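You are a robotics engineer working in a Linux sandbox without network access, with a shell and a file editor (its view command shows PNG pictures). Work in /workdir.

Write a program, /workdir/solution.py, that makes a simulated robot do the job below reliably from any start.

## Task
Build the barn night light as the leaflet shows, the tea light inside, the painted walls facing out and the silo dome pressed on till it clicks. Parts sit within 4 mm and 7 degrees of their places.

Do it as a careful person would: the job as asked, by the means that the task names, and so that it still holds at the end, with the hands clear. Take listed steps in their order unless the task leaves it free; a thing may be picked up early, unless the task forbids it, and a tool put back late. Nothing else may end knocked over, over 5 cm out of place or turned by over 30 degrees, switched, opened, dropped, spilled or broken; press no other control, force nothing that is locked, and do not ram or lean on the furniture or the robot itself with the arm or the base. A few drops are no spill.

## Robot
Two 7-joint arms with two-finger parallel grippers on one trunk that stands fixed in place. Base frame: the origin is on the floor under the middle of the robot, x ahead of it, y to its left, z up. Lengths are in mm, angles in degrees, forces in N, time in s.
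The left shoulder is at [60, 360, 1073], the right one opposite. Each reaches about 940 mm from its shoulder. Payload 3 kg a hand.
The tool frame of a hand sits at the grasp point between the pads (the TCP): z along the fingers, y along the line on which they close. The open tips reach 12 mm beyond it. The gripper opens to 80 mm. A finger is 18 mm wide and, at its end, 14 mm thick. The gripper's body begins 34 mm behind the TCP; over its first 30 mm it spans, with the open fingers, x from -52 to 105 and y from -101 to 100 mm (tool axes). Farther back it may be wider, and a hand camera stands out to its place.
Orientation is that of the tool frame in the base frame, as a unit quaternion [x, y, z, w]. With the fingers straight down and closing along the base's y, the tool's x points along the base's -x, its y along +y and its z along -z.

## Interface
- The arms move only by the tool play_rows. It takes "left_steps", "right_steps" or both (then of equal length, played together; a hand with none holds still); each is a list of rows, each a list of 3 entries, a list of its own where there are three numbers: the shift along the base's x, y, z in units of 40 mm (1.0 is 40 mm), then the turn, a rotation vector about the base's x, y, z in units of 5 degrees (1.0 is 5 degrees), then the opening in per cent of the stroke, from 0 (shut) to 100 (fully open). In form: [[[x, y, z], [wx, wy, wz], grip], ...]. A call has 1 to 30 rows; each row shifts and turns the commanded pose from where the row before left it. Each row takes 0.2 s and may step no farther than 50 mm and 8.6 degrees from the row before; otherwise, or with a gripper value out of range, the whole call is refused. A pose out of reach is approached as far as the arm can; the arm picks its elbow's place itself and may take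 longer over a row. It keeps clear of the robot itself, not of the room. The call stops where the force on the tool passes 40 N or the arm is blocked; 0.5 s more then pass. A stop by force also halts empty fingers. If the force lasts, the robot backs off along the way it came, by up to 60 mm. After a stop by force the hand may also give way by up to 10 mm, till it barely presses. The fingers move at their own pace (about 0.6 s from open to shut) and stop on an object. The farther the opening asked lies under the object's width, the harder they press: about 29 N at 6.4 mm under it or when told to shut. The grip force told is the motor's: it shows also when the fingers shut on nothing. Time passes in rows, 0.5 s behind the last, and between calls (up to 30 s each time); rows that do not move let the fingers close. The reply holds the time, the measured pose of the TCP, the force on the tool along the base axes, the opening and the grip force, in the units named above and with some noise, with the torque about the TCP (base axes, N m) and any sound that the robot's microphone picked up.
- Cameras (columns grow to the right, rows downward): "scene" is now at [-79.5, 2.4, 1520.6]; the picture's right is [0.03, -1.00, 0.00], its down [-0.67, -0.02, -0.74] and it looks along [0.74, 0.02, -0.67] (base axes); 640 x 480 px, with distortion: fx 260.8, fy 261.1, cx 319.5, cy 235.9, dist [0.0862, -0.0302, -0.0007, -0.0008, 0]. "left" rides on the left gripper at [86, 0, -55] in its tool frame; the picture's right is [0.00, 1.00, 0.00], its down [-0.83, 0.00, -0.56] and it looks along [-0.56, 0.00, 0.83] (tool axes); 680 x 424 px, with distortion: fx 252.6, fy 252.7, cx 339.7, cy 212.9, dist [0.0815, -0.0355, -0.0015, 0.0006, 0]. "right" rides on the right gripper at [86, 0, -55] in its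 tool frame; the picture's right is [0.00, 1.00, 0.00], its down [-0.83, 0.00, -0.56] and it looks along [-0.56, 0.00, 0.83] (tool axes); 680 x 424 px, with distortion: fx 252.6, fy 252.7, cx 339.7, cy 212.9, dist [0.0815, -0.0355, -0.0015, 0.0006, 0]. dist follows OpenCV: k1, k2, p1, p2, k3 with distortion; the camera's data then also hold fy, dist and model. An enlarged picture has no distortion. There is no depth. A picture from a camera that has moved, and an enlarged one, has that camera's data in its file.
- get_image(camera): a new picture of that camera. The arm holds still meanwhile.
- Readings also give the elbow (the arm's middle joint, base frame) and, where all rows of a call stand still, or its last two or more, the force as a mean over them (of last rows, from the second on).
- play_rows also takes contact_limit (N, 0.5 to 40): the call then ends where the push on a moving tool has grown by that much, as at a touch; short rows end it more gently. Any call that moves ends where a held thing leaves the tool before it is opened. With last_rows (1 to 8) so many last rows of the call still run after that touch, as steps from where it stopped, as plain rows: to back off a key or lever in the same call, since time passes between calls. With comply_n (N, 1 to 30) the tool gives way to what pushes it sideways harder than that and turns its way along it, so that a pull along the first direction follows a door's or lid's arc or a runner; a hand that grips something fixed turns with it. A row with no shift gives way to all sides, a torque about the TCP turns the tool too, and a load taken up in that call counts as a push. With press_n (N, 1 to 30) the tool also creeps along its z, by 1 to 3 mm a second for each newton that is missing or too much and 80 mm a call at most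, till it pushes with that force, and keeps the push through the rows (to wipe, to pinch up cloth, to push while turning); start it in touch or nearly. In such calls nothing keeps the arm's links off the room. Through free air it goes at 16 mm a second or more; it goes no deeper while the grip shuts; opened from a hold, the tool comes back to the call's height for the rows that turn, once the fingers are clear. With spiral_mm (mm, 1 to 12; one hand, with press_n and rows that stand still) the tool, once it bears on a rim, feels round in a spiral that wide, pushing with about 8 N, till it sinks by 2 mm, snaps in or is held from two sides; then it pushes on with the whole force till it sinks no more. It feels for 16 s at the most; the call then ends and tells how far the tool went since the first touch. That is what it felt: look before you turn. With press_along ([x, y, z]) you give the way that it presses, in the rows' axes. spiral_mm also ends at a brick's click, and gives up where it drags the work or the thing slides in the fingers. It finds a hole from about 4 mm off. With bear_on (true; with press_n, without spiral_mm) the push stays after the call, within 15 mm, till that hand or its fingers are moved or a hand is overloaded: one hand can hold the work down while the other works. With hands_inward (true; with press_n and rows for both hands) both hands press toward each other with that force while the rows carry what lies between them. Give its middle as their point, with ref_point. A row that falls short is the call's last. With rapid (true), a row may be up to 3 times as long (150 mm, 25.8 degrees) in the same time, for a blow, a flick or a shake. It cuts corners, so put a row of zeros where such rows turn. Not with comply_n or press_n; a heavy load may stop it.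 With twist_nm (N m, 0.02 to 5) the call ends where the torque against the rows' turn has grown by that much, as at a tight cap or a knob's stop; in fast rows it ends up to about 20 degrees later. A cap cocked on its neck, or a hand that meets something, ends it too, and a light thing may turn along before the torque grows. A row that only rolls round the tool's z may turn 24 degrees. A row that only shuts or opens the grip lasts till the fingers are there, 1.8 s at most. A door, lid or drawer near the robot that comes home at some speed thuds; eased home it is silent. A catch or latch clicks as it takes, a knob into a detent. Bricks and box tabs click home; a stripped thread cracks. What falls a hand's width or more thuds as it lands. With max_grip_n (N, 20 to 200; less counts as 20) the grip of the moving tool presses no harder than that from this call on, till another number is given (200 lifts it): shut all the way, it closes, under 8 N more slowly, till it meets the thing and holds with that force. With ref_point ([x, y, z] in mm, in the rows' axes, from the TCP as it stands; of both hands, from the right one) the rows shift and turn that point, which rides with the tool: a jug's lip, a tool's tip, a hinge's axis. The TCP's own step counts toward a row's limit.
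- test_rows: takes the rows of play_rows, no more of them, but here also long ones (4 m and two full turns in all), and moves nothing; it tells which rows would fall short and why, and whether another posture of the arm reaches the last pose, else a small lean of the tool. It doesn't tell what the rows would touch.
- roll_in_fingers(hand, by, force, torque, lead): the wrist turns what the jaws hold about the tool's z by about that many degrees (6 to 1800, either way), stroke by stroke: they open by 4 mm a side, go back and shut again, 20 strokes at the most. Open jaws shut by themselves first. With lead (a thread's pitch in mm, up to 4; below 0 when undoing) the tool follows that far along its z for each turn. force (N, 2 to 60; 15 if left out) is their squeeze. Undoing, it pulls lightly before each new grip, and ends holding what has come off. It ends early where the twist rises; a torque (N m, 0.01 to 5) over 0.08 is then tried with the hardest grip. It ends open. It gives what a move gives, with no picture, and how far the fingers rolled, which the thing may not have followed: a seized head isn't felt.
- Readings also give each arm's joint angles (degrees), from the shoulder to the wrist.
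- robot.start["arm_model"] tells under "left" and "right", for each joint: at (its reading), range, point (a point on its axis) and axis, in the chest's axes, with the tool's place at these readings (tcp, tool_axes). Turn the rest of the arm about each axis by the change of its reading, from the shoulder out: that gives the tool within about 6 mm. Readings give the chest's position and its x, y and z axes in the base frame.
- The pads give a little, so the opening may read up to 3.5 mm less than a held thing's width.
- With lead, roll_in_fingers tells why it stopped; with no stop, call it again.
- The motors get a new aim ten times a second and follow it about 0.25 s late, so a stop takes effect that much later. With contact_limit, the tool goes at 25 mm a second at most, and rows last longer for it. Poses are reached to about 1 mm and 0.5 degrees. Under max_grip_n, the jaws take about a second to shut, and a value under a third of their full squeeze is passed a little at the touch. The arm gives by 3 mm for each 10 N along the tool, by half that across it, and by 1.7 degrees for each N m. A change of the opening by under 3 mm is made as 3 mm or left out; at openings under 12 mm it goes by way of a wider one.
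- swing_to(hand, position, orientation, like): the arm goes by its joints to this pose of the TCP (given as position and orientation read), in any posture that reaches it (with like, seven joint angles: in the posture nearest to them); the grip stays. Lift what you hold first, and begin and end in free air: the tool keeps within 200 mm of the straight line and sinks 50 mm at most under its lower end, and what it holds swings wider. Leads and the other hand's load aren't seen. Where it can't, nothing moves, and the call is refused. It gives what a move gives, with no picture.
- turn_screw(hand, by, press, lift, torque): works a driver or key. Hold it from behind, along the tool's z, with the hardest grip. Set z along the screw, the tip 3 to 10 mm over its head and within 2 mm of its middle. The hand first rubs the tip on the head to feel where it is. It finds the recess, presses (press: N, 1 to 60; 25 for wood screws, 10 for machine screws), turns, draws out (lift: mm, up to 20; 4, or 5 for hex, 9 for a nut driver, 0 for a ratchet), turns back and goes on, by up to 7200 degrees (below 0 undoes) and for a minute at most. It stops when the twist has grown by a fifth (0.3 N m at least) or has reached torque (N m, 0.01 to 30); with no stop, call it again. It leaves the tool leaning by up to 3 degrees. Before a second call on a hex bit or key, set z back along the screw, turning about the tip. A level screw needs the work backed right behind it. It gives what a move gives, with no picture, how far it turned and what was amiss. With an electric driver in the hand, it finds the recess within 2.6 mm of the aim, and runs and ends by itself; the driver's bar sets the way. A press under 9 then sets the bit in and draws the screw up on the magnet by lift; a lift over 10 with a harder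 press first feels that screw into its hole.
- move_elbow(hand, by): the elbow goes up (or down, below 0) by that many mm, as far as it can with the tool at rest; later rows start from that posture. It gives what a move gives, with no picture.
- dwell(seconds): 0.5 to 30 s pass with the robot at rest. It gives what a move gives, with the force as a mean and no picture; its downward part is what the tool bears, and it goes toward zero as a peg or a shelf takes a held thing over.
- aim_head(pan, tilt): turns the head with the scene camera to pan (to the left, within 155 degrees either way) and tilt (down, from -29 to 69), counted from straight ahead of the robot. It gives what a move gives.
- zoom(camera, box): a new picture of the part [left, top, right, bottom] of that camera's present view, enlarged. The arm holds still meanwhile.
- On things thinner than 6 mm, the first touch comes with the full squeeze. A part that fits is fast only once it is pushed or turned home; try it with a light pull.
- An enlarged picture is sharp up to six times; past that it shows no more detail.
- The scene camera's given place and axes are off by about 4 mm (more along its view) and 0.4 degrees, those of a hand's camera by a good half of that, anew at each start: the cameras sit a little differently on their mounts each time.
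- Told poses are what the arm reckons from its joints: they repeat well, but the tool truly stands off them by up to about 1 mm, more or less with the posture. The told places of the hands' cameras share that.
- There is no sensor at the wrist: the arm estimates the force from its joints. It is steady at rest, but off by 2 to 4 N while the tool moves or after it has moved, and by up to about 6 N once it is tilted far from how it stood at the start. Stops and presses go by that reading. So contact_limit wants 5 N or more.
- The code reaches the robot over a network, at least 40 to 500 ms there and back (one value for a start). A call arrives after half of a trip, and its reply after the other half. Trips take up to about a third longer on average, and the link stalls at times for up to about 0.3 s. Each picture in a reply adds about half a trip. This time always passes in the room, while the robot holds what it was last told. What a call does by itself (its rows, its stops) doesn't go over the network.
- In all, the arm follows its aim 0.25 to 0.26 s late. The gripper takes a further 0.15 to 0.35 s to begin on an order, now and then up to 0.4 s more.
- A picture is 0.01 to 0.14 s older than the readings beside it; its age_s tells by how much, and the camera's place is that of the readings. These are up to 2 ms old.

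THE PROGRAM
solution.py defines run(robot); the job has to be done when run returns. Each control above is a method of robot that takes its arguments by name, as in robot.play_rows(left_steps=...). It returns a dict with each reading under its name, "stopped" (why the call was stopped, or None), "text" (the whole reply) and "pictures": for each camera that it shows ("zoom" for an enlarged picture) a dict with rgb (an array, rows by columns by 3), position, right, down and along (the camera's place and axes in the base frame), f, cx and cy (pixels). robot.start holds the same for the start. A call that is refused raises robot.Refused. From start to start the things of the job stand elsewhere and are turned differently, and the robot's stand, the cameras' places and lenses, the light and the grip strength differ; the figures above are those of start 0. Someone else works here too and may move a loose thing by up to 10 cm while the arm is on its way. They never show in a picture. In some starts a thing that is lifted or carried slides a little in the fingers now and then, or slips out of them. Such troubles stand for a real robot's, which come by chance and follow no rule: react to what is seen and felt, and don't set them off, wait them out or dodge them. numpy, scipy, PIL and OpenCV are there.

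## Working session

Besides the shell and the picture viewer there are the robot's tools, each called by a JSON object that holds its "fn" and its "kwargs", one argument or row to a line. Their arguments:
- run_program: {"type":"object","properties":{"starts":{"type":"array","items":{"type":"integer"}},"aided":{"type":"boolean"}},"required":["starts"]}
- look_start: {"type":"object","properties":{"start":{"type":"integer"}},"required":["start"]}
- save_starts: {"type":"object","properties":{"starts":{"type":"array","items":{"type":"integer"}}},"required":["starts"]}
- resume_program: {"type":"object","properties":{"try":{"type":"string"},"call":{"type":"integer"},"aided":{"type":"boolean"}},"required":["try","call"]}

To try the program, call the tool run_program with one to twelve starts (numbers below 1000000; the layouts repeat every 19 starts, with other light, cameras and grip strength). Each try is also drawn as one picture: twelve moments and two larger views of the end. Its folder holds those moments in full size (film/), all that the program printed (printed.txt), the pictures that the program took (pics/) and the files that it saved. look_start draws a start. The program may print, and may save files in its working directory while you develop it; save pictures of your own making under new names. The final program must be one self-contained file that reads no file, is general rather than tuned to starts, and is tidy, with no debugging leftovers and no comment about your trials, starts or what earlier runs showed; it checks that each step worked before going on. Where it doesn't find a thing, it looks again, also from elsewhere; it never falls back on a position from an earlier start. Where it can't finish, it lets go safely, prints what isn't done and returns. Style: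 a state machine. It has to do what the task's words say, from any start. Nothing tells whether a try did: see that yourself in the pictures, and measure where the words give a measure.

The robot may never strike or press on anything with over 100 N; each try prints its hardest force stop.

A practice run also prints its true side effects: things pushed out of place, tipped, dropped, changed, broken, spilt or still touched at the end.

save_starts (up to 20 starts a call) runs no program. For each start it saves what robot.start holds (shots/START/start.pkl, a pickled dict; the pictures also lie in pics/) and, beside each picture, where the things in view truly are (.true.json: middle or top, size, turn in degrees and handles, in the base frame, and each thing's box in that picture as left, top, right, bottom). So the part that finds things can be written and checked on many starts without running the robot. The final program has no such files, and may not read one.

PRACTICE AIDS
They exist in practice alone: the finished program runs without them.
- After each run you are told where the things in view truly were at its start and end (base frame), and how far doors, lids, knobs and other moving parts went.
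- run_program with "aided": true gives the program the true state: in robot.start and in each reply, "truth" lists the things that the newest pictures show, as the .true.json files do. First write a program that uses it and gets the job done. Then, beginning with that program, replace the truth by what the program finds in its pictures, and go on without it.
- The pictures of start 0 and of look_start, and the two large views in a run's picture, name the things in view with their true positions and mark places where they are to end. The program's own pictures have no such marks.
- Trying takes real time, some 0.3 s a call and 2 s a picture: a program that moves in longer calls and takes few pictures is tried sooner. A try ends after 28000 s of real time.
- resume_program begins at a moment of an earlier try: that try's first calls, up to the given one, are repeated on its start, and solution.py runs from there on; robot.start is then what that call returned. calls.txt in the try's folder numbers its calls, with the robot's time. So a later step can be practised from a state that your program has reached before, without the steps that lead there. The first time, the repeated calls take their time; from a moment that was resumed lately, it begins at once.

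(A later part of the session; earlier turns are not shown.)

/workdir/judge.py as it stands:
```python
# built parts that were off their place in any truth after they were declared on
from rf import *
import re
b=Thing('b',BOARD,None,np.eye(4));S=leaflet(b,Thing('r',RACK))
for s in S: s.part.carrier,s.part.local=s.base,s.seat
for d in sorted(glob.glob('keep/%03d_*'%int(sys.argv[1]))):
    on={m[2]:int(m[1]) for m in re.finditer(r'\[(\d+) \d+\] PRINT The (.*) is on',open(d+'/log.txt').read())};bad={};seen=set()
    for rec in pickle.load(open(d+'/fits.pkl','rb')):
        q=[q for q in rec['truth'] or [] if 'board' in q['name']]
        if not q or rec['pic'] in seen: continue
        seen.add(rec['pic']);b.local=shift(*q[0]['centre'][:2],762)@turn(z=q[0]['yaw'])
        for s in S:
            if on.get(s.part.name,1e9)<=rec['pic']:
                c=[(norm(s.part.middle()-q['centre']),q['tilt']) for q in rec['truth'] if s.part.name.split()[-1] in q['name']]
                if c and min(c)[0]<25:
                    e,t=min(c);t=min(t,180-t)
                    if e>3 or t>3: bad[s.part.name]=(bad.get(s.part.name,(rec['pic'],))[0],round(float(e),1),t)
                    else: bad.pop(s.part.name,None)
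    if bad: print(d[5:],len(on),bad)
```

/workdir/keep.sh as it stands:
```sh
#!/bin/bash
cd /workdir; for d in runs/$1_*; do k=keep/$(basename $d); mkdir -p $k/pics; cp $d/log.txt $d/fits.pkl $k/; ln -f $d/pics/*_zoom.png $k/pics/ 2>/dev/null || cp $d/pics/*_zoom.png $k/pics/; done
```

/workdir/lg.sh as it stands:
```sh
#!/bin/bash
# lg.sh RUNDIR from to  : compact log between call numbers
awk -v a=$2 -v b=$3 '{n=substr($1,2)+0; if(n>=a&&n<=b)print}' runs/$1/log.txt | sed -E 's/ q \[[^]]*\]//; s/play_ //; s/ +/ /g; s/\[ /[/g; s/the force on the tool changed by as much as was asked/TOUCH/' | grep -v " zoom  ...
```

```bash
cd /workdir; export OMP_NUM_THREADS=1; ./keep.sh 030; python judge.py 030; tail -1 data/tl.txt; ./lg.sh 030_start83 725 830 170 | head -150
```

```text
68 of 94
[725 2261] aim_h r 0 -> [430.1, -520.2, 1050.3] F [0.6, -0.1, 1.7] o 56.1 g 0.0 
[726 2261] fit#711 board 0.94/319/0.90 [0.48 -1.64 0. 0. 0. -0.04] @ [632.37 16.91 762. ] -99.7 true-err [0.37 -1.09 0. ] 0.3 tilt 0
[726 2261] fit#712 rack 0.90/700/0.81 [0.05 0. 0. 0. 0. -0.02] @ [724.1 309.26 758. ] -100.6 
[726 2261] fit#713 upper white ring 0.99/142/0.96 [0.05 -0.05 0. 0. 0. 0. ] @ [710.73 -282.33 740.03] -90.0 
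[726 2261] fit#714 dome 1.00/90/0.98 [-0.02 0. 0. 0. 0. 0. ] @ [697.68 -388.8 740.03] -90.0 
[726 2261] == choose upper white ring
[726 2261] == pick upper white ring
[726 2261] plan right [-0. 0. 29.5 0. -0. 0. ] 90 135
[727 2265] r 16 [280.7 237.8 -148.1] -> [711.0, -281.9, 901.5] F [-1.7, 1.9, -0.7] o 59.1 g 0.0 
[728 2267] r 7 [-0.1 -0.1 -72.4] -> [710.6, -282.0, 829.4] F [-0.8, 1.4, -1.0] o 59.1 g 0.0 
[729 2267] fit#715 upper white ring 0.98/118/0.95 [-0.3 0.8 0. 0. 0. 0. ] @ [710.43 -281.53 740.03] 0.0 
[730 2270] r 7 [-0.3 0.7 -38.4] -> [710.6, -281.4, 790.8] F [-0.1, 1.0, 0.5] o 59.1 g 0.1 
[731 2270] fit#716 upper white ring 0.99/115/0.97 [-0.12 -0.13 0. 0. 0. 0. ] @ [710.31 -281.65 740.03] 0.0 
[732 2272] r 7 [-0.1 0. -17.5] 9.0 -> [710.9, -281.2, 773.8] F [-0.9, 0.2, 1.8] o 59.1 g 0.0 
[733 2273] r 4 [-0.1 -0.1 -4.1] 9.0 -> [710.4, -281.1, 769.8] F [-0.8, 0.5, 0.5] o 59.1 g 0.1 
[734 2275] r 2 [0 0 0] -> [710.4, -281.4, 769.8] F [-0.2, 0.4, 1.1] o 44.0 g 44.2 
[735 2277] r 6 [0. 0. 14.2] -> [709.8, -281.6, 783.6] F [-1.4, 1.2, -0.5] o 44.0 g 43.7 
[735 2277] == carry upper white ring
[736 2279] r 10 [-0.4 -0.2 207.5] -> [709.8, -282.2, 869.0] F [1.2, 0.7, -1.3] o 0.0 g 34.3 stopped in row 5 (right hand): the held thing left the tool; the commanded pos
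[736 2279] PRINT Trouble: stopped in row 5 (right hand): the held thing left the tool; the commanded pose is now the measured one
[736 2279] == recover upper white ring
[737 2280] r 2 [0 0 0] -> [709.9, -281.8, 869.1] F [-1.0, 0.7, 1.5] o 55.9 g 0.0 
[738 2283] r 9 [0.1 0.3 60.1] -> [709.6, -281.8, 929.2] F [0.5, 0.3, 0.8] o 55.9 g 0.2 
[738 2283] == survey upper white ring
[739 2287] r 16 [-279.8 -238.2 120.9] -> [430.1, -520.4, 1050.3] F [-1.0, 2.1, 0.4] o 55.9 g 0.0 
[740 2288] swing r 0 -> [430.2, -520.3, 1050.3] F [-0.9, 2.1, 0.3] o 55.9 g 0.0 
[741 2289] aim_h r 0 -> [430.2, -520.3, 1050.4] F [-0.9, 2.0, 0.2] o 55.9 g 0.0 
[742 2289] fit#717 board 0.94/319/0.91 [0. -0.01 0. 0. 0. -0. ] @ [632.37 16.91 762. ] -99.7 true-err [0.37 -1.09 0. ] 0.3 tilt 0
[742 2289] fit#718 rack 0.91/700/0.84 [-0.05 -0. 0. 0. 0. 0.02] @ [724.06 309.26 758. ] -100.6 
[742 2289] fit#719 dome 1.00/90/0.98 [0.03 0.01 0. 0. 0. 0. ] @ [697.71 -388.79 740.03] -90.0 
[742 2289] == seek upper white ring
[743 2293] r 15 [245.7 278.2 -60.1] -> [675.9, -240.7, 989.3] F [1.4, -0.3, -1.2] o 79.9 g 0.1 
[745 2297] r 19 [8. -86.3 0.2] -> [683.9, -328.3, 990.4] F [-0.4, 1.6, 0.1] o 79.9 g 0.0 
[747 2301] r 15 [66.6 12.2 -0.1] -> [750.4, -316.5, 989.7] F [-0.5, 2.4, 2.4] o 79.9 g 0.1 
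[748 2301] fit#720 board 0.74/584/0.63 [-1.39 -1.26 0. 0. 0. -0.28] @ [631.37 18.5 762. ] -100.0 true-err [-0.63 0.5 0. ] 0.0 tilt 0
[748 2301] fit#721 rack 0.00/0/0.00 [0. -0. 0. 0. 0. 0.] @ [724.06 309.26 758. ] -100.6 
[748 2301] fit#722 left sunflower 0.00/0/0.00 [-0. -0. 0. 0. -0. -0.] @ [695.39 347.17 758. ] -100.6 true-err [-1.34 0.12 0.25] -0.6 tilt 0
[748 2301] fit#723 right sunflower 0.00/0/0.00 [0. 0. 0. 0. 0. -0.] @ [684.05 284.18 758. ] -100.6 true-err [-0.9 0.17 0.25] 0.4 tilt 0
[748 2301] fit#724 right pine 0.00/0/0.00 [-0. 0. 0. -0. 0. -0.] @ [671.63 217.32 757.99] -100.6 true-err [-0.32 0.31 -0.01] 0.4 tilt 0
[748 2301] fit#725 left pine 0.00/0/0.00 [-0. 0. 0. 0. 0. -0.] @ [708.57 413.88 757.99] -100.6 true-err [-1.34 0.86 -0.01] 0.4 tilt 0
[748 2301] fit#726 left fence 0.00/0/0.00 [0. -0. 0. 0. 0. 0.] @ [740.58 397.73 767. ] -100.6 true-err [-1.42 1.73 0. ] 0.4 tilt 0
[748 2301] fit#727 right fence 0.00/0/0.00 [-0. 0. 0. -0. -0. 0.] @ [641.24 408.14 758. ] -100.6 true-err [-1.87 0.17 -0. ] 0.4 tilt 0
[748 2301] best#728 upper white ring True 0.98/373 @ [715.56 -304.35 755.68] tilt 0 [([650.0, -64.0, 777.0], 0)] off 
[748 2301] cpu 7.3
[748 2301] == choose upper white ring
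[748 2301] == pick upper white ring
[748 2301] plan right [-0. 0. 29.5 0. -0. 0. ] 330 135
[749 2310] move_ r 0 -> [750.6, -316.2, 990.2] F [0.4, 0.4, 0.6] o 79.9 g 0.0 right hand out of reach, approached as far as the arm can: row 1
[750 2315] r 23 [-34.9 11.7 -129.3] -> [715.6, -303.7, 860.9] F [-1.0, 1.4, 0.4] o 58.0 g 0.0 
[751 2317] r 5 [0. -0.1 -31.3] -> [715.9, -303.8, 829.3] F [-1.6, 2.1, 1.6] o 58.0 g 0.0 
[752 2317] fit#729 upper white ring 0.87/179/0.85 [0.86 0.09 0. -0. 0. -0. ] @ [716.42 -304.25 740.03] 5.1 
[753 2319] r 7 [0.8 -0.1 -38.4] -> [716.4, -304.4, 790.9] F [-0.3, 1.0, 0.3] o 58.0 g 0.1 
[754 2319] fit#730 upper white ring 0.80/164/0.75 [-0.09 -0.02 0. -0. 0. -0. ] @ [716.34 -304.27 740.03] 5.1 
[755 2321] r 7 [0. 0. -17.5] 9.0 -> [715.7, -304.4, 773.7] F [-1.1, 1.3, 0.2] o 58.0 g 0.2 
[756 2323] r 4 [0.2 0. -4.1] 9.0 -> [716.5, -304.5, 769.4] F [-2.2, 1.7, 0.7] o 58.0 g 0.0 
[757 2325] r 2 [0 0 0] -> [716.5, -304.5, 769.5] F [-2.3, 1.6, 0.8] o 44.0 g 44.0 
[758 2326] r 6 [0. -0.1 14. ] -> [716.0, -304.1, 783.5] F [-1.0, 2.0, -1.0] o 44.0 g 43.8 
[758 2326] == carry upper white ring
[759 2329] r 10 [-0.4 0.3 207.5] -> [716.1, -304.4, 991.0] F [-0.7, 1.1, -1.1] o 44.0 g 43.5 
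[760 2332] r 11 [-66.6 240.4 0. ] -> [649.5, -63.7, 990.7] F [-1.0, 1.9, -0.8] o 44.0 g 43.5 
[761 2334] r 6 [0. 0. -67.4] -> [649.9, -64.1, 923.7] F [-1.1, 3.2, -0.5] o 44.0 g 43.5 
[761 2334] == insert upper white ring
[762 2334] fit#731 board 0.85/191/0.82 [0.53 -0.67 0.04 0. 0. 0.33] @ [631.9 17.83 762.04] -99.7 true-err [-0.1 -0.17 0.04] 0.3 tilt 0
[762 2334] fit#732 upper white ring 0.76/145/0.69 [-0.28 0.24 0.52 0.03 0.25 0. ] @ [649.47 -63.8 894.75] 35.0 
[762 2334] fit#733 upper white ring 0.76/144/0.70 [-0.28 0.23 3.54 0.02 0.27 0. ] @ [649.45 -63.82 894.74] 35.0 
[763 2337] r 11 [1.3 -0.5 -27.5] 9.0 -> [650.7, -64.5, 895.5] F [-0.2, 2.6, 0.0] o 44.0 g 43.4 
[764 2337] fit#734 board 0.88/208/0.85 [-0.11 0.26 -0.21 0. 0. 0. ] @ [631.79 18.09 761.79] -99.7 true-err [-0.21 0.09 -0.21] 0.3 tilt 0
[764 2337] fit#735 upper white ring 0.82/145/0.79 [-0.32 -0.02 0.34 -0. -0.04 0. ] @ [650.14 -64.18 866.71] 35.5 
[764 2337] fit#736 upper white ring 0.82/145/0.79 [-0.27 -0.02 3.82 -0. -0.02 0. ] @ [650.16 -64.16 866.64] 35.5 
[765 2344] r 30 [0.2 0.5 -31.6] 9.0 -> [651.2, -63.6, 864.6] F [-0.9, 1.6, 0.6] o 44.0 g 43.3 
[766 2348] r 17 [0. 0. -15.4] 9.0 -> [651.1, -63.7, 851.2] F [-2.4, -0.9, 3.0] o 44.0 g 43.4 
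[766 2348] == release upper white ring
[767 2350] r 2 [0 0 0] -> [650.9, -63.7, 851.2] F [-1.7, -0.5, -1.2] o 55.9 g 0.1 
[768 2353] r 9 [-0.1 -0.1 60. ] -> [650.7, -64.3, 908.6] F [-1.1, 0.8, -1.1] o 55.9 g 0.1 
[768 2353] == check upper white ring
[769 2354] r 6 [0. 0. 64.8] -> [650.8, -63.8, 973.7] F [0.7, 1.3, -1.0] o 55.9 g 0.0 
[770 2356] r 7 [-24.1 -41.7 4.8] -> [626.3, -105.9, 978.5] F [-0.1, 2.7, 0.0] o 55.9 g 0.1 
[771 2356] fit#737 board 0.89/215/0.80 [0.01 0.14 0.36 0. 0. -0.07] @ [631.81 18.22 762.36] -99.7 true-err [-0.19 0.22 0.36] 0.3 tilt 0
[771 2356] fit#738 upper white ring 0.99/99/0.97 [0.16 -0.13 1.06 0.24 0.25 -0. ] @ [650. -64.2 823.42] -99.7 
[771 2356] PRINT The upper white ring is on the board.
[771 2356] == choose upper white ring
[771 2356] == survey dome
[772 2361] r 18 [-196.5 -414.1 71.7] -> [430.4, -519.5, 1050.8] F [-0.5, 2.2, -0.2] o 55.9 g 0.0 
[773 2362] swing r 0 -> [430.4, -519.8, 1050.3] F [0.3, 3.1, -0.9] o 55.9 g 0.0 
[774 2363] aim_h r 0 -> [430.3, -520.0, 1050.4] F [-0.4, 2.5, -1.1] o 55.9 g 0.0 
[775 2363] fit#739 board 0.95/325/0.91 [0.53 -1.26 0. 0. 0. 0.01] @ [632.33 16.96 762. ] -99.7 true-err [0.33 -1.04 0. ] 0.3 tilt 0
[775 2363] fit#740 rack 0.91/700/0.84 [-0.03 0.02 0. 0. 0. 0. ] @ [724.03 309.28 758. ] -100.6 
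[775 2363] fit#741 dome 1.00/90/0.98 [-0.01 -0.01 0. 0. 0. 0. ] @ [697.7 -388.8 740.03] -90.0 
[775 2363] == choose dome
[775 2363] == pick dome
[775 2363] plan right [-0. 0. 15. 0. -0. 0.] 90 135
[776 2368] r 15 [267.5 131.1 -195.1] -> [697.4, -388.5, 854.8] F [-0.8, 2.5, 0.1] o 60.9 g 0.1 
[777 2370] r 5 [0.1 -0.1 -40. ] -> [697.8, -388.8, 815.3] F [-1.3, 1.0, 0.4] o 60.9 g 0.1 
[778 2370] fit#742 dome 1.00/84/0.97 [-0.49 0.64 0. 0. 0. 0. ] @ [697.21 -388.16 740.03] 0.0 
[779 2372] r 6 [-0.5 0.6 -26. ] -> [697.3, -388.6, 788.4] F [-0.4, 2.9, 1.6] o 60.9 g 0.0 
[780 2372] fit#743 dome 0.99/89/0.96 [-0.05 -0.09 0. 0. 0. 0. ] @ [697.16 -388.25 740.03] 0.0 
[781 2375] r 12 [0. 0.1 -29.9] 9.0 -> [697.3, -388.3, 758.9] F [-1.2, 1.6, 0.7] o 60.9 g 0.1 
[782 2376] r 4 [0. 0. -4.] 9.0 -> [697.8, -388.4, 755.7] F [-0.6, 2.3, 0.7] o 60.9 g 0.1 
[783 2378] r 2 [0 0 0] -> [696.8, -388.5, 754.7] F [-2.1, 2.0, -0.3] o 47.3 g 43.5 
[784 2380] r 6 [-0.4 -0.2 13.6] -> [696.2, -388.2, 768.4] F [-2.9, 1.1, -1.6] o 47.3 g 44.0 
[784 2380] == carry dome
[785 2383] r 10 [-0.5 0.2 207.6] -> [696.3, -388.3, 976.0] F [-0.2, 2.0, -0.2] o 47.0 g 42.7 
[786 2386] r 14 [-45.8 322.6 0.1] -> [650.6, -65.3, 976.3] F [-1.1, 1.3, -0.5] o 46.8 g 41.1 
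[787 2388] r 6 [0. -0.1 -67.5] -> [650.7, -65.3, 908.7] F [-1.5, 2.1, 0.1] o 46.8 g 41.5 
[787 2388] == insert dome
[788 2388] fit#744 board 0.85/189/0.80 [-0.45 1.16 -0.19 0. 0. 0.04] @ [631.88 18.13 761.81] -99.7 true-err [-0.12 0.13 -0.19] 0.3 tilt 0
[788 2388] fit#745 dome 0.14/70/0.03 [-0.15 0.21 -0.38 0.01 0.04 -0. ] @ [651. -64.82 893.54] 35.4 
[788 2388] fit#746 dome 0.50/68/0.45 [-0.02 -0.11 0.57 -0.01 0. 0. ] @ [651.3 -65. 891.16] 35.4 
[789 2391] r 10 [-0.6 1.2 -24.5] 9.0 -> [649.9, -64.8, 884.6] F [-0.8, 0.7, 0.8] o 46.8 g 42.2 
[790 2391] fit#747 board 0.85/196/0.82 [0. -0.19 -0.41 0. 0. 0.05] @ [631.89 17.94 761.59] -99.6 true-err [-0.11 -0.06 -0.41] 0.4 tilt 0
[790 2391] fit#748 dome 0.48/64/0.33 [-0.06 0.05 -0.08 0. 0.01 -0. ] @ [650.5 -64.61 866.66] 35.4 
[791 2395] r 27 [0.2 -0.1 -18.2] 9.0 -> [649.8, -64.4, 877.1] F [0.2, 1.5, 0.2] o 46.8 g 41.9 stopped in row 16 (right hand): TOUCH; the commanded pose now lies on the ro
[792 2398] r 7 [0. 0. 17.] -> [650.1, -65.1, 893.5] F [-1.3, -0.1, -1.1] o 46.8 g 42.1 
[792 2398] SAG 2.5
[792 2398] == insert dome
[793 2398] fit#749 board 0.84/171/0.81 [0. 0.21 -0.12 0. 0. -0.01] @ [631.89 18.15 761.88] -99.6 true-err [-0.11 0.15 -0.12] 0.4 tilt 0
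[793 2398] fit#750 dome 0.52/66/0.37 [-0.01 0.05 0.04 0. -0. -0. ] @ [650.51 -64.59 875.94] 35.4 
[794 2400] r 7 [0.2 0.3 -9.6] 9.0 -> [649.6, -64.2, 884.2] F [-0.6, 1.6, 0.8] o 46.8 g 41.7 
[795 2400] fit#751 board 0.86/198/0.83 [0.13 -0.16 -0.17 0. 0. 0. ] @ [632.01 17.99 761.83] -99.6 true-err [0.01 -0.01 -0.17] 0.4 tilt 0
[795 2400] fit#752 dome 0.46/65/0.29 [-0.03 -0.03 0. 0. 0. 0. ] @ [650.38 -63.85 866.7 ] 35.4 
[796 2404] r 26 [0.3 -0.1 -18. ] 9.0 -> [650.8, -64.3, 877.0] F [-0.9, 0.7, -0.8] o 46.8 g 41.2 stopped in row 16 (right hand): TOUCH; the commanded pose now lies on the 
[797 2406] r 7 [0. 0. 17.3] -> [650.7, -64.6, 894.6] F [-0.2, 2.9, -1.0] o 46.8 g 41.6 
[797 2406] SAG 2.5
[797 2406] == insert dome
[798 2406] fit#753 board 0.86/171/0.82 [-0.12 0.15 -0.29 0. 0. -0.02] @ [631.89 18.15 761.71] -99.7 true-err [-0.11 0.15 -0.29] 0.3 tilt 0
[798 2406] fit#754 dome 0.53/64/0.37 [-0.02 0.01 0.05 0. -0. 0. ] @ [651.28 -64.14 877.08] 35.4 
[799 2409] r 7 [0.3 0.9 -10.3] 9.0 -> [650.5, -63.4, 884.0] F [-1.7, 1.6, 0.0] o 46.8 g 41.8 
[800 2409] fit#755 board 0.85/200/0.83 [-0.1 -0.16 -0.13 0. 0. 0.01] @ [631.79 17.98 761.87] -99.6 true-err [-0.21 -0.02 -0.13] 0.4 tilt 0
[800 2409] fit#756 dome 0.49/65/0.34 [-0.05 0.01 0.02 0. 0.01 0. ] @ [650.78 -62.95 866.48] 35.4 
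[801 2413] r 26 [0.1 -0.2 -17.7] 9.0 -> [650.4, -64.2, 877.3] F [-0.8, 1.0, 0.5] o 46.8 g 41.6 stopped in row 16 (right hand): TOUCH; the commanded pose now lies on the r
[802 2415] r 7 [0. 0. 17.] -> [651.2, -64.2, 894.2] F [-0.7, 0.5, -2.4] o 46.8 g 42.4 
[802 2415] SAG 2.4
[802 2415] == insert dome
[803 2415] fit#757 board 0.87/180/0.83 [0.24 0.15 -0.34 0. 0. 0.02] @ [632.03 18.14 761.66] -99.6 true-err [0.03 0.14 -0.34] 0.4 tilt 0
[803 2415] fit#758 dome 0.53/64/0.37 [-0.02 -0.02 0.02 0. 0. 0. ] @ [651.58 -63.71 876.71] 35.4 
[804 2418] r 7 [-1.2 -0.7 -10.3] 9.0 -> [649.4, -64.9, 883.3] F [-1.7, 1.0, 0.9] o 46.8 g 41.1 
[805 2418] fit#759 board 0.84/199/0.82 [-0.23 -0.08 -0.33 0. 0. -0. ] @ [631.8 18.06 761.67] -99.6 true-err [-0.2 0.06 -0.33] 0.4 tilt 0
[805 2418] fit#760 dome 0.50/66/0.38 [-0.04 0.05 0.03 0. 0.01 0. ] @ [649.51 -64.43 865.72] 35.4 
[806 2422] r 26 [-0.2 -0.1 -17.7] 9.0 -> [649.1, -64.5, 877.0] F [-0.5, 1.4, 1.1] o 46.8 g 41.7 stopped in row 15 (right hand): TOUCH; the commanded pose now lies on the 
[807 2424] r 7 [0. 0. 17.] -> [649.7, -64.6, 893.5] F [-0.1, 1.6, -0.8] o 46.8 g 41.5 
[807 2424] SAG 2.3
[807 2424] == insert dome
[808 2424] fit#761 board 0.85/173/0.81 [0.01 -0.05 -0.25 0. 0. -0.01] @ [631.82 18.01 761.75] -99.6 true-err [-0.18 0.01 -0.25] 0.4 tilt 0
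[808 2424] fit#762 dome 0.53/62/0.36 [-0.05 0.01 0.04 -0. 0.01 0. ] @ [649.92 -64.31 876.2 ] 35.4 
[809 2426] r 7 [0.5 1. -9.8] 9.0 -> [649.4, -63.2, 883.9] F [-1.0, 0.6, -0.8] o 46.8 g 41.8 
[810 2426] fit#763 board 0.86/198/0.83 [0.24 0.02 -0.21 0. 0. 0.01] @ [632.06 18.03 761.79] -99.6 true-err [0.06 0.03 -0.21] 0.4 tilt 0
[810 2426] fit#764 dome 0.49/65/0.36 [-0.04 -0.01 0.02 0. 0.01 0. ] @ [649.97 -62.92 866.72] 35.4 
[811 2430] r 26 [0.4 -0.1 -17.7] 9.0 -> [650.7, -63.4, 877.1] F [0.3, -0.5, 0.7] o 46.8 g 41.2 stopped in row 16 (right hand): TOUCH; the commanded pose now lies on the r
[812 2433] r 7 [0. 0. 17.] -> [650.4, -63.3, 893.7] F [-0.1, 1.9, -0.4] o 46.8 g 41.7 
[812 2433] SAG 2.3
```

```bash
cd /workdir; export OMP_NUM_THREADS=1; ./lg.sh 030_start83 826 1010 150 | grep -v "fit#.*board\|SAG\|== insert" | awk '/TOUCH|dome 0|PRINT|== pick|plan|r 2 \[0|== rele|== check/' | awk '!/dome 0.[45]/ || c++%6==0' | grep -v TOUCH | head -70; ls runs/030_start83/pics | awk -F_ '$1>=778 && $1<=795'; cat pic.py
```

```text
[827 2459] PRINT Trouble: the dome does not go in
[831 2467] fit#777 dome 0.44/79/0.28 [-0.03 0.12 0.02 0.01 0.01 0. ] @ [697.7 -387.37 771.82] 0.1 
[834 2474] == release dome
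[835 2475] r 2 [0 0 0] -> [697.3, -388.4, 754.2] F [-1.9, 1.1, 0.8] o 58.8 g 0.1 
[841 2484] == pick dome
[841 2484] plan right [-0. 0. 15. 0. -0. 0.] 0 135
[846 2492] fit#783 dome 0.97/90/0.92 [-0. -0.01 0. 0. 0. 0. ] @ [691.38 -388.41 740.03] 0.0 
[849 2499] r 2 [0 0 0] -> [691.6, -388.5, 755.4] F [-0.9, 0.7, 0.6] o 46.8 g 44.2 
[854 2509] fit#785 dome 0.18/65/0.08 [-0.33 -0.1 -0.73 -0. 0.1 0. ] @ [651.08 -65.98 893.3 ] 35.3 
[866 2530] fit#795 dome 0.47/64/0.30 [-0.02 0.05 0.01 0.01 0. -0. ] @ [651.14 -62.95 866.33] 35.3 
[881 2556] fit#807 dome 0.44/68/0.27 [-0.01 -0.08 -0.01 0. -0. 0. ] @ [651.55 -65.24 866.4 ] 35.2 
[893 2580] PRINT Trouble: the dome does not go in
[899 2591] fit#817 dome 0.46/81/0.32 [-0.02 -0.01 0.01 0. 0. 0. ] @ [691.04 -388.36 744.67] -0.2 
[900 2594] == release dome
[901 2596] r 2 [0 0 0] -> [692.3, -388.2, 754.5] F [0.0, 0.6, -1.4] o 58.8 g 0.0 
[907 2605] == pick dome
[907 2605] plan right [-0. 0. 15. 0. -0. 0.] 0 135
[912 2614] fit#822 dome 0.92/90/0.85 [0.06 -0.1 0. 0. 0. 0. ] @ [686.17 -388.03 740.03] 0.0 
[915 2620] r 2 [0 0 0] -> [685.8, -388.0, 755.1] F [-0.4, 2.3, 0.9] o 46.9 g 44.6 
[927 2642] fit#832 dome 0.52/65/0.38 [-0.03 -0.04 -0.01 0.01 -0. 0. ] @ [650.92 -63.8 866.31] 35.7 
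[937 2659] fit#842 dome 0.51/65/0.34 [-0.04 -0.06 -0.01 0. -0. 0. ] @ [650.72 -65.16 866.96] 35.2 
[947 2676] fit#852 dome 0.51/65/0.35 [-0.01 -0.02 0.02 0. -0.01 0. ] @ [650.66 -64.65 866.78] 35.2 
[950 2682] fit#856 dome 0.61/64/0.49 [0.08 0.01 1.67 0. -0.03 -0. ] @ [651.55 -64.44 876.13] 35.2 
[955 2691] fit#862 dome 0.55/65/0.40 [-0.09 0.14 -1.22 0.01 0.02 -0. ] @ [652.51 -62.01 876.73] 35.2 
[959 2700] PRINT Trouble: the dome does not go in
[966 2714] == release dome
[967 2716] r 2 [0 0 0] -> [686.6, -387.5, 754.6] F [0.0, -1.0, 1.1] o 58.8 g 0.0 
[973 2725] == pick dome
[973 2725] plan right [-0. 0. 15. 0. -0. 0.] 0 135
[978 2733] fit#872 dome 0.98/90/0.94 [0.14 -0.44 0. 0. 0. 0. ] @ [682.45 -386.82 740.03] 0.0 
[981 2740] r 2 [0 0 0] -> [682.3, -386.5, 755.5] F [-0.1, 0.8, -0.9] o 46.8 g 44.3 
[986 2749] fit#874 dome 0.95/66/0.89 [-0.03 -0.01 0.8 0. -0.12 0. ] @ [651.39 -65.65 894.63] 35.4 
[986 2749] fit#875 dome 0.98/66/0.93 [-0.2 0.05 3.54 0.01 -0.08 0. ] @ [651.2 -65.7 894.84] 35.4 
[988 2753] fit#877 dome 0.95/65/0.88 [-0.28 0.1 0.25 0. -0.08 0. ] @ [650.6 -64.62 866.45] 35.4 
[988 2753] fit#878 dome 0.95/64/0.87 [-0.2 0.05 3.48 0. -0.08 0. ] @ [650.69 -64.61 866.35] 35.4 
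[989 2759] == release dome
[996 2770] r 2 [0 0 0] -> [650.2, -63.8, 866.9] F [0.3, 0.6, 0.9] o 58.8 g 0.0 
[997 2772] == check dome
[1000 2779] PRINT The dome is on the board.
[1000 2779] == pick left sunflower
[1000 2779] plan left [-0.37 0. 45.48 0. -6. 0. ] 0 0
783_zoom.json
783_zoom.png
787_zoom.json
787_zoom.png
790_zoom.json
790_zoom.png
792_zoom.json
792_zoom.png
# pic.py RUN_START:call ... -> m.png with the zoom picture at or after that call
import sys,glob,cv2,numpy as np
from dev import show
ims=[]
for a in sys.argv[1:]:
    n,c=a.split(':');d=(glob.glob('/workdir/keep/%03d_start%s'%(int(n.split('_')[0]),n.split('_')[1]))+glob.glob('/workdir/runs/%03d_start%s'%(int(n.split('_')[0]),n.split('_')[1])))[0]
    zs=[int(l[1:].split()[0]) for l in open(d+'/log.txt') if '] zoom ' in l];i=min(i for i,z in enumerate(zs) if z>=int(c))
    im=cv2.imread(sorted(glob.glob(d+'/pics/*_zoom.png'),key=lambda f:int(f.split('/')[-1].split('_')[0]))[i])[:,:,::-1]
    s=min(680/im.shape[1],424/im.shape[0]);im=cv2.resize(im,None,fx=s,fy=s);o=np.zeros((424,680,3),np.uint8);o[:im.shape[0],:im.shape[1]]=im[:424,:680];ims.append(o);print(zs[i])
show(ims,2)
```

```bash
cd /workdir; export OMP_NUM_THREADS=1; python pic.py 30_83:780 30_83:788 30_83:854 30_83:986; grep -n "DOME" src/*.py; sed -n '/def shut_on/,/def holds/p' src/3_arm.py
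```

```text
780
788
854
986
src/1_kit.py:249:DOME = Shape(lathe([(24.5, 0)] + [(24.5 * np.cos(a), 11 + 17.1 * np.sin(a))
src/1_kit.py:252:ROUND = (TEA_LIGHT, WHITE_RING, RED_RING, DOME)
src/3_arm.py:206:    DOME: grasps(49, (11.5, 13), (0,)),
src/3_arm.py:309:                    clicks=shape is DOME)
src/3_arm.py:326:        on_dowel("dome", DOME, 90),
    def shut_on(self, part):
        self.set_grip(0, SOFT_GRIP if part.shape is TEA_LIGHT else FULL_GRIP)

    def raise_elbow(self):
        if abs(self.joints[2]) > 25:
            self.read(self.robot.move_elbow(hand=self.side, by=300))

    def swing_to_rest(self):
        self.read(self.robot.swing_to(hand=self.side, position=self.rest[:3, 3].tolist(),
                                      orientation=[0, 1, 0, 0], like=[-23, -10, 0, 135, 0, 55, -23]))


# --------------------------------------------------------------- the leaflet


@dataclass
class Grasp:
    pose: np.ndarray        # the tool in the part's frame
    width: float
    cost: float
    margin: float = 12.0

    @property
    def opening(self):
        return min(self.width + self.margin, 80)


def grasps(width, heights, ways=(0, 180), leans=(0, 6, 13, 20, 28, 36), at=(0, 0), cost=0):
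    """Grasps with the pads' middle at one of the heights, of which the first is best.

    Way 0 closes along the part's y; the tool leans about the line on which it closes.
    """
    return [Grasp(shift(*at, height) @ turn(z=way) @ turn(y=lean) @ DOWN @ shift(z=-PAD_MIDDLE),
                  width, cost + abs(lean) / 20 + rank / 2)
            for rank, height in enumerate(heights) for way in ways
            for lean in sorted({side * lean for lean in leans for side in (-1, 1)})]


ANY_TURN = tuple(range(0, 360, 15))
GRASPS = {
    TEA_LIGHT: grasps(36, (14.5, 16), (0,)),
    GABLE: grasps(8, (80,), leans=(0, 10, 20)) + grasps(8, (91, 94, 97), leans=(0,), cost=9),
    WALL: grasps(8, (45, 48.5), leans=(0,)),
    ROOF: grasps(22, (61, 62.5), (90, -90), (0, 10, 20, 28, 36, 44, 52, 60)),
    CUPOLA: grasps(34, (21.5,), (0, 90, 180, -90)),
    HEART: grasps(8, (20, 24)),
    WHITE_RING: grasps(46, (26,), (0,), (0, 10, 20)),
    RED_RING: grasps(46, (26,), (0,), (0, 10, 20)),
    DOME: grasps(49, (11.5, 13), (0,)),
    SUNFLOWER: grasps(8, (42,)),
    PINE: grasps(8, (60, 68)),
    FENCE: grasps(56, (23, 28), (90, -90)) + grasps(8, (28,)),
}
HAULING_GRASPS = {
    **GRASPS,
    BOARD: grasps(10, (78, 88), ANY_TURN, (0, 15, 28, 40, 50), DOWEL[:2]),
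    ROOF: [replace(grasp, margin=26) for end in (-52, -40, 40, 52) for skew in range(-24, 25, 12) for grasp in
           grasps(22, (63,), (skew - 90, skew + 90), range(30, 63, 4), (0, end), abs(end) / 9 + abs(skew) / 3)],
}


def pinches(ways, *spots):
    """Poses of the tool all round the lines that run these ways through each of the spots (x, z) and its mirror."""
    return [shift(x, 0, z) @ across @ grasp.pose for x, z in sorted(set(mirrored(*spots))) for across in ways
            for grasp in grasps(0, (0,), leans=range(0, 181, 15))]


WIDTH, THICKNESS, HEIGHT = [turn(z=90)], [turn()], [turn(x=90)]
ASLANT, DIAMETER = [turn(y=by) @ turn(z=90) for by in (-45, 45)], [turn(z=by) for by in range(0, 180, 15)]
PINCHES = {     # ways to take up a part that has fallen, and to hold it between two handovers
    GABLE: pinches(WIDTH, (0, -10.5)) + pinches(THICKNESS, (0, 80), (35, 13), (35, 48), (0, 5)),
    WALL: (pinches(WIDTH, (0, -10.5)) + pinches(HEIGHT, (0, 22.5), (14, 22.5), (35, 27))
           + pinches(THICKNESS, (0, 45), (30, 10), (31, 46), (0, 2))),
    HEART: (pinches(WIDTH, (0, 23), (0, 0)) + pinches(HEIGHT, (0, 10)) + pinches(ASLANT, (0, 19))
            + pinches(THICKNESS, (0, 22), (0, -3))),
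    SUNFLOWER: (pinches(WIDTH, (0, 42), (0, 0)) + pinches(HEIGHT, (0, 24)) + pinches(ASLANT, (0, 42))
                + pinches(THICKNESS, (0, 44), (0, -1))),
    PINE: pinches(WIDTH, (0, 1), (0, 14), (0, 34), (0, 53)) + pinches(THICKNESS, (0, 62), (6, 22), (0, -1)),
    FENCE: (pinches(WIDTH, (0, 3), (0, 23), (0, -10.5)) + pinches(HEIGHT, (7.5, 14))
            + pinches(THICKNESS, (0, 28), (21, 24), (19, 3), (0, -1))),
    CUPOLA: pinches(WIDTH + THICKNESS, (0, 9), (0, 26)) + pinches(HEIGHT, (0, 14)),
    ROOF: pinches(WIDTH, (0, 61)),
    **{shape: pinches(DIAMETER, (0, height)) for shape, height in zip(ROUND, (8, 10, 10, 5))},
}


def pinch(shape, pose):
    """The grasp that shutting the fingers at this pose gives. It costs the more, the less the pads get hold of."""
    eyes = apply(pose, [(0, -1e4, 0), (0, 1e4, 0)])
    depths = np.array([shape.cast(eye, unit(apply(pose, PAD) - eye))[0] for eye in eyes])
    nearest = depths.min(1)
    area = (depths < nearest[:, None] + 2.5).all(0).sum()
    if area < 10:
        return Grasp(pose, 0, np.inf)
    return Grasp(pose @ shift(y=(nearest[0] - nearest[1]) / 2), 2e4 - nearest.sum(), 100 / area, 8)


@dataclass(eq=False)
class Step:
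    """A part and where it goes."""
    part: Thing
    base: Thing             # None for the table
    seat: np.ndarray        # on the base
    entries: tuple = (TAB,)     # heights over the seat at which the part enters something tight
    short: float = 0.0      # the hand has no room to take it lower than this
    tip: float = 0.0        # it is tipped by this much about its x on the way in
    choices: list = None    # of grasps
    clicks: bool = False

    def __post_init__(self):
        self.origin = Thing("origin", self.part.shape, self.part.carrier, self.part.local)
        self.choices = self.choices or GRASPS[self.part.shape]
        self.turns = ANY_TURN if self.part.shape in ROUND else (0,)

    @property
    def haunts(self):
        """The snug places into which the part may drop."""
        places = self.origin, Thing("seat", self.part.shape, self.base, self.seat)
        return [place for place in places if place.known]

    @property
    def undone(self):
        """The step that puts a plate back into the rack."""
        step = Step(self.part, self.origin.carrier, self.origin.local)
        step.origin = self.origin
        return step

    @property
    def goal(self):
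        return self.base.pose @ self.seat if self.base else self.seat

    @property
    def release(self):
        """The part's pose where the hand lets go of it."""
        return self.goal @ shift(z=(self.short - TAB) / 2) @ turn(x=self.tip) @ shift(z=(self.short + TAB) / 2)

    def sits_in(self, place):
        """Whether the part is in that place but for a press."""
        off = inv(place.pose) @ self.part.pose
        askew = angle(off[:3, 2], UP) if self.part.shape in ROUND else norm(six_of(off)[3:])
        return norm(off[:2, 3]) < 2.5 and abs(off[2, 3]) < 8 and askew < 7


def leaflet(board, rack):
    """The kit's parts in the order in which they go on."""
    def racked(name, shape, x, y):
        return Thing(name, shape, rack, shift(x, y))

    def on_dowel(name, shape, height):
        over = DOWEL[2] - height
        return Step(Thing(name, shape), board, shift(*DOWEL[:2], height), (over,), max(over - 60.5, 0),
                    clicks=shape is DOME)

    roof, cupola = Thing("roof", ROOF), Thing("cupola", CUPOLA)
    between_gables = (62, 58, 54, TAB)
    return [
        Step(Thing("tea light", TEA_LIGHT), board, shift(*BARN, -4.3), (4.3,), short=0.7),
        Step(racked("front gable", GABLE, 64, 105.5), board, shift(-35, -22)),
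        Step(racked("back gable", GABLE, -64, 105.5), board, shift(-35, 66) @ turn(z=180)),
        Step(racked("left wall", WALL, -64, 35), board, shift(-79, 22) @ turn(z=-90), between_gables),
        Step(racked("right wall", WALL, 64, 35), board, shift(9, 22) @ turn(z=90), between_gables,
             short=5.0, tip=-3.0, choices=grasps(8, (55,), leans=(0,))),
        Step(roof, board, shift(*BARN, 48), (10, 6)),
        Step(cupola, roof, shift(z=65)),
        Step(racked("heart", HEART, 0, -100), cupola, shift(z=28)),
        on_dowel("lower white ring", WHITE_RING, 0),
        on_dowel("red ring", RED_RING, 30),
        on_dowel("upper white ring", WHITE_RING, 60),
        on_dowel("dome", DOME, 90),
        Step(racked("left sunflower", SUNFLOWER, -32, -35), board, shift(-125, -12)),
        Step(racked("right sunflower", SUNFLOWER, 32, -35), board, shift(128, -14)),
        Step(racked("right pine", PINE, 100, -35), board, shift(134, 58)),
        Step(racked("left pine", PINE, -100, -35), board, shift(-128, 58)),
        Step(racked("left fence", FENCE, 82, -100), board, shift(-115, -66)),
        Step(racked("right fence", FENCE, -82, -100), board, shift(75, -66)),
    ]
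```

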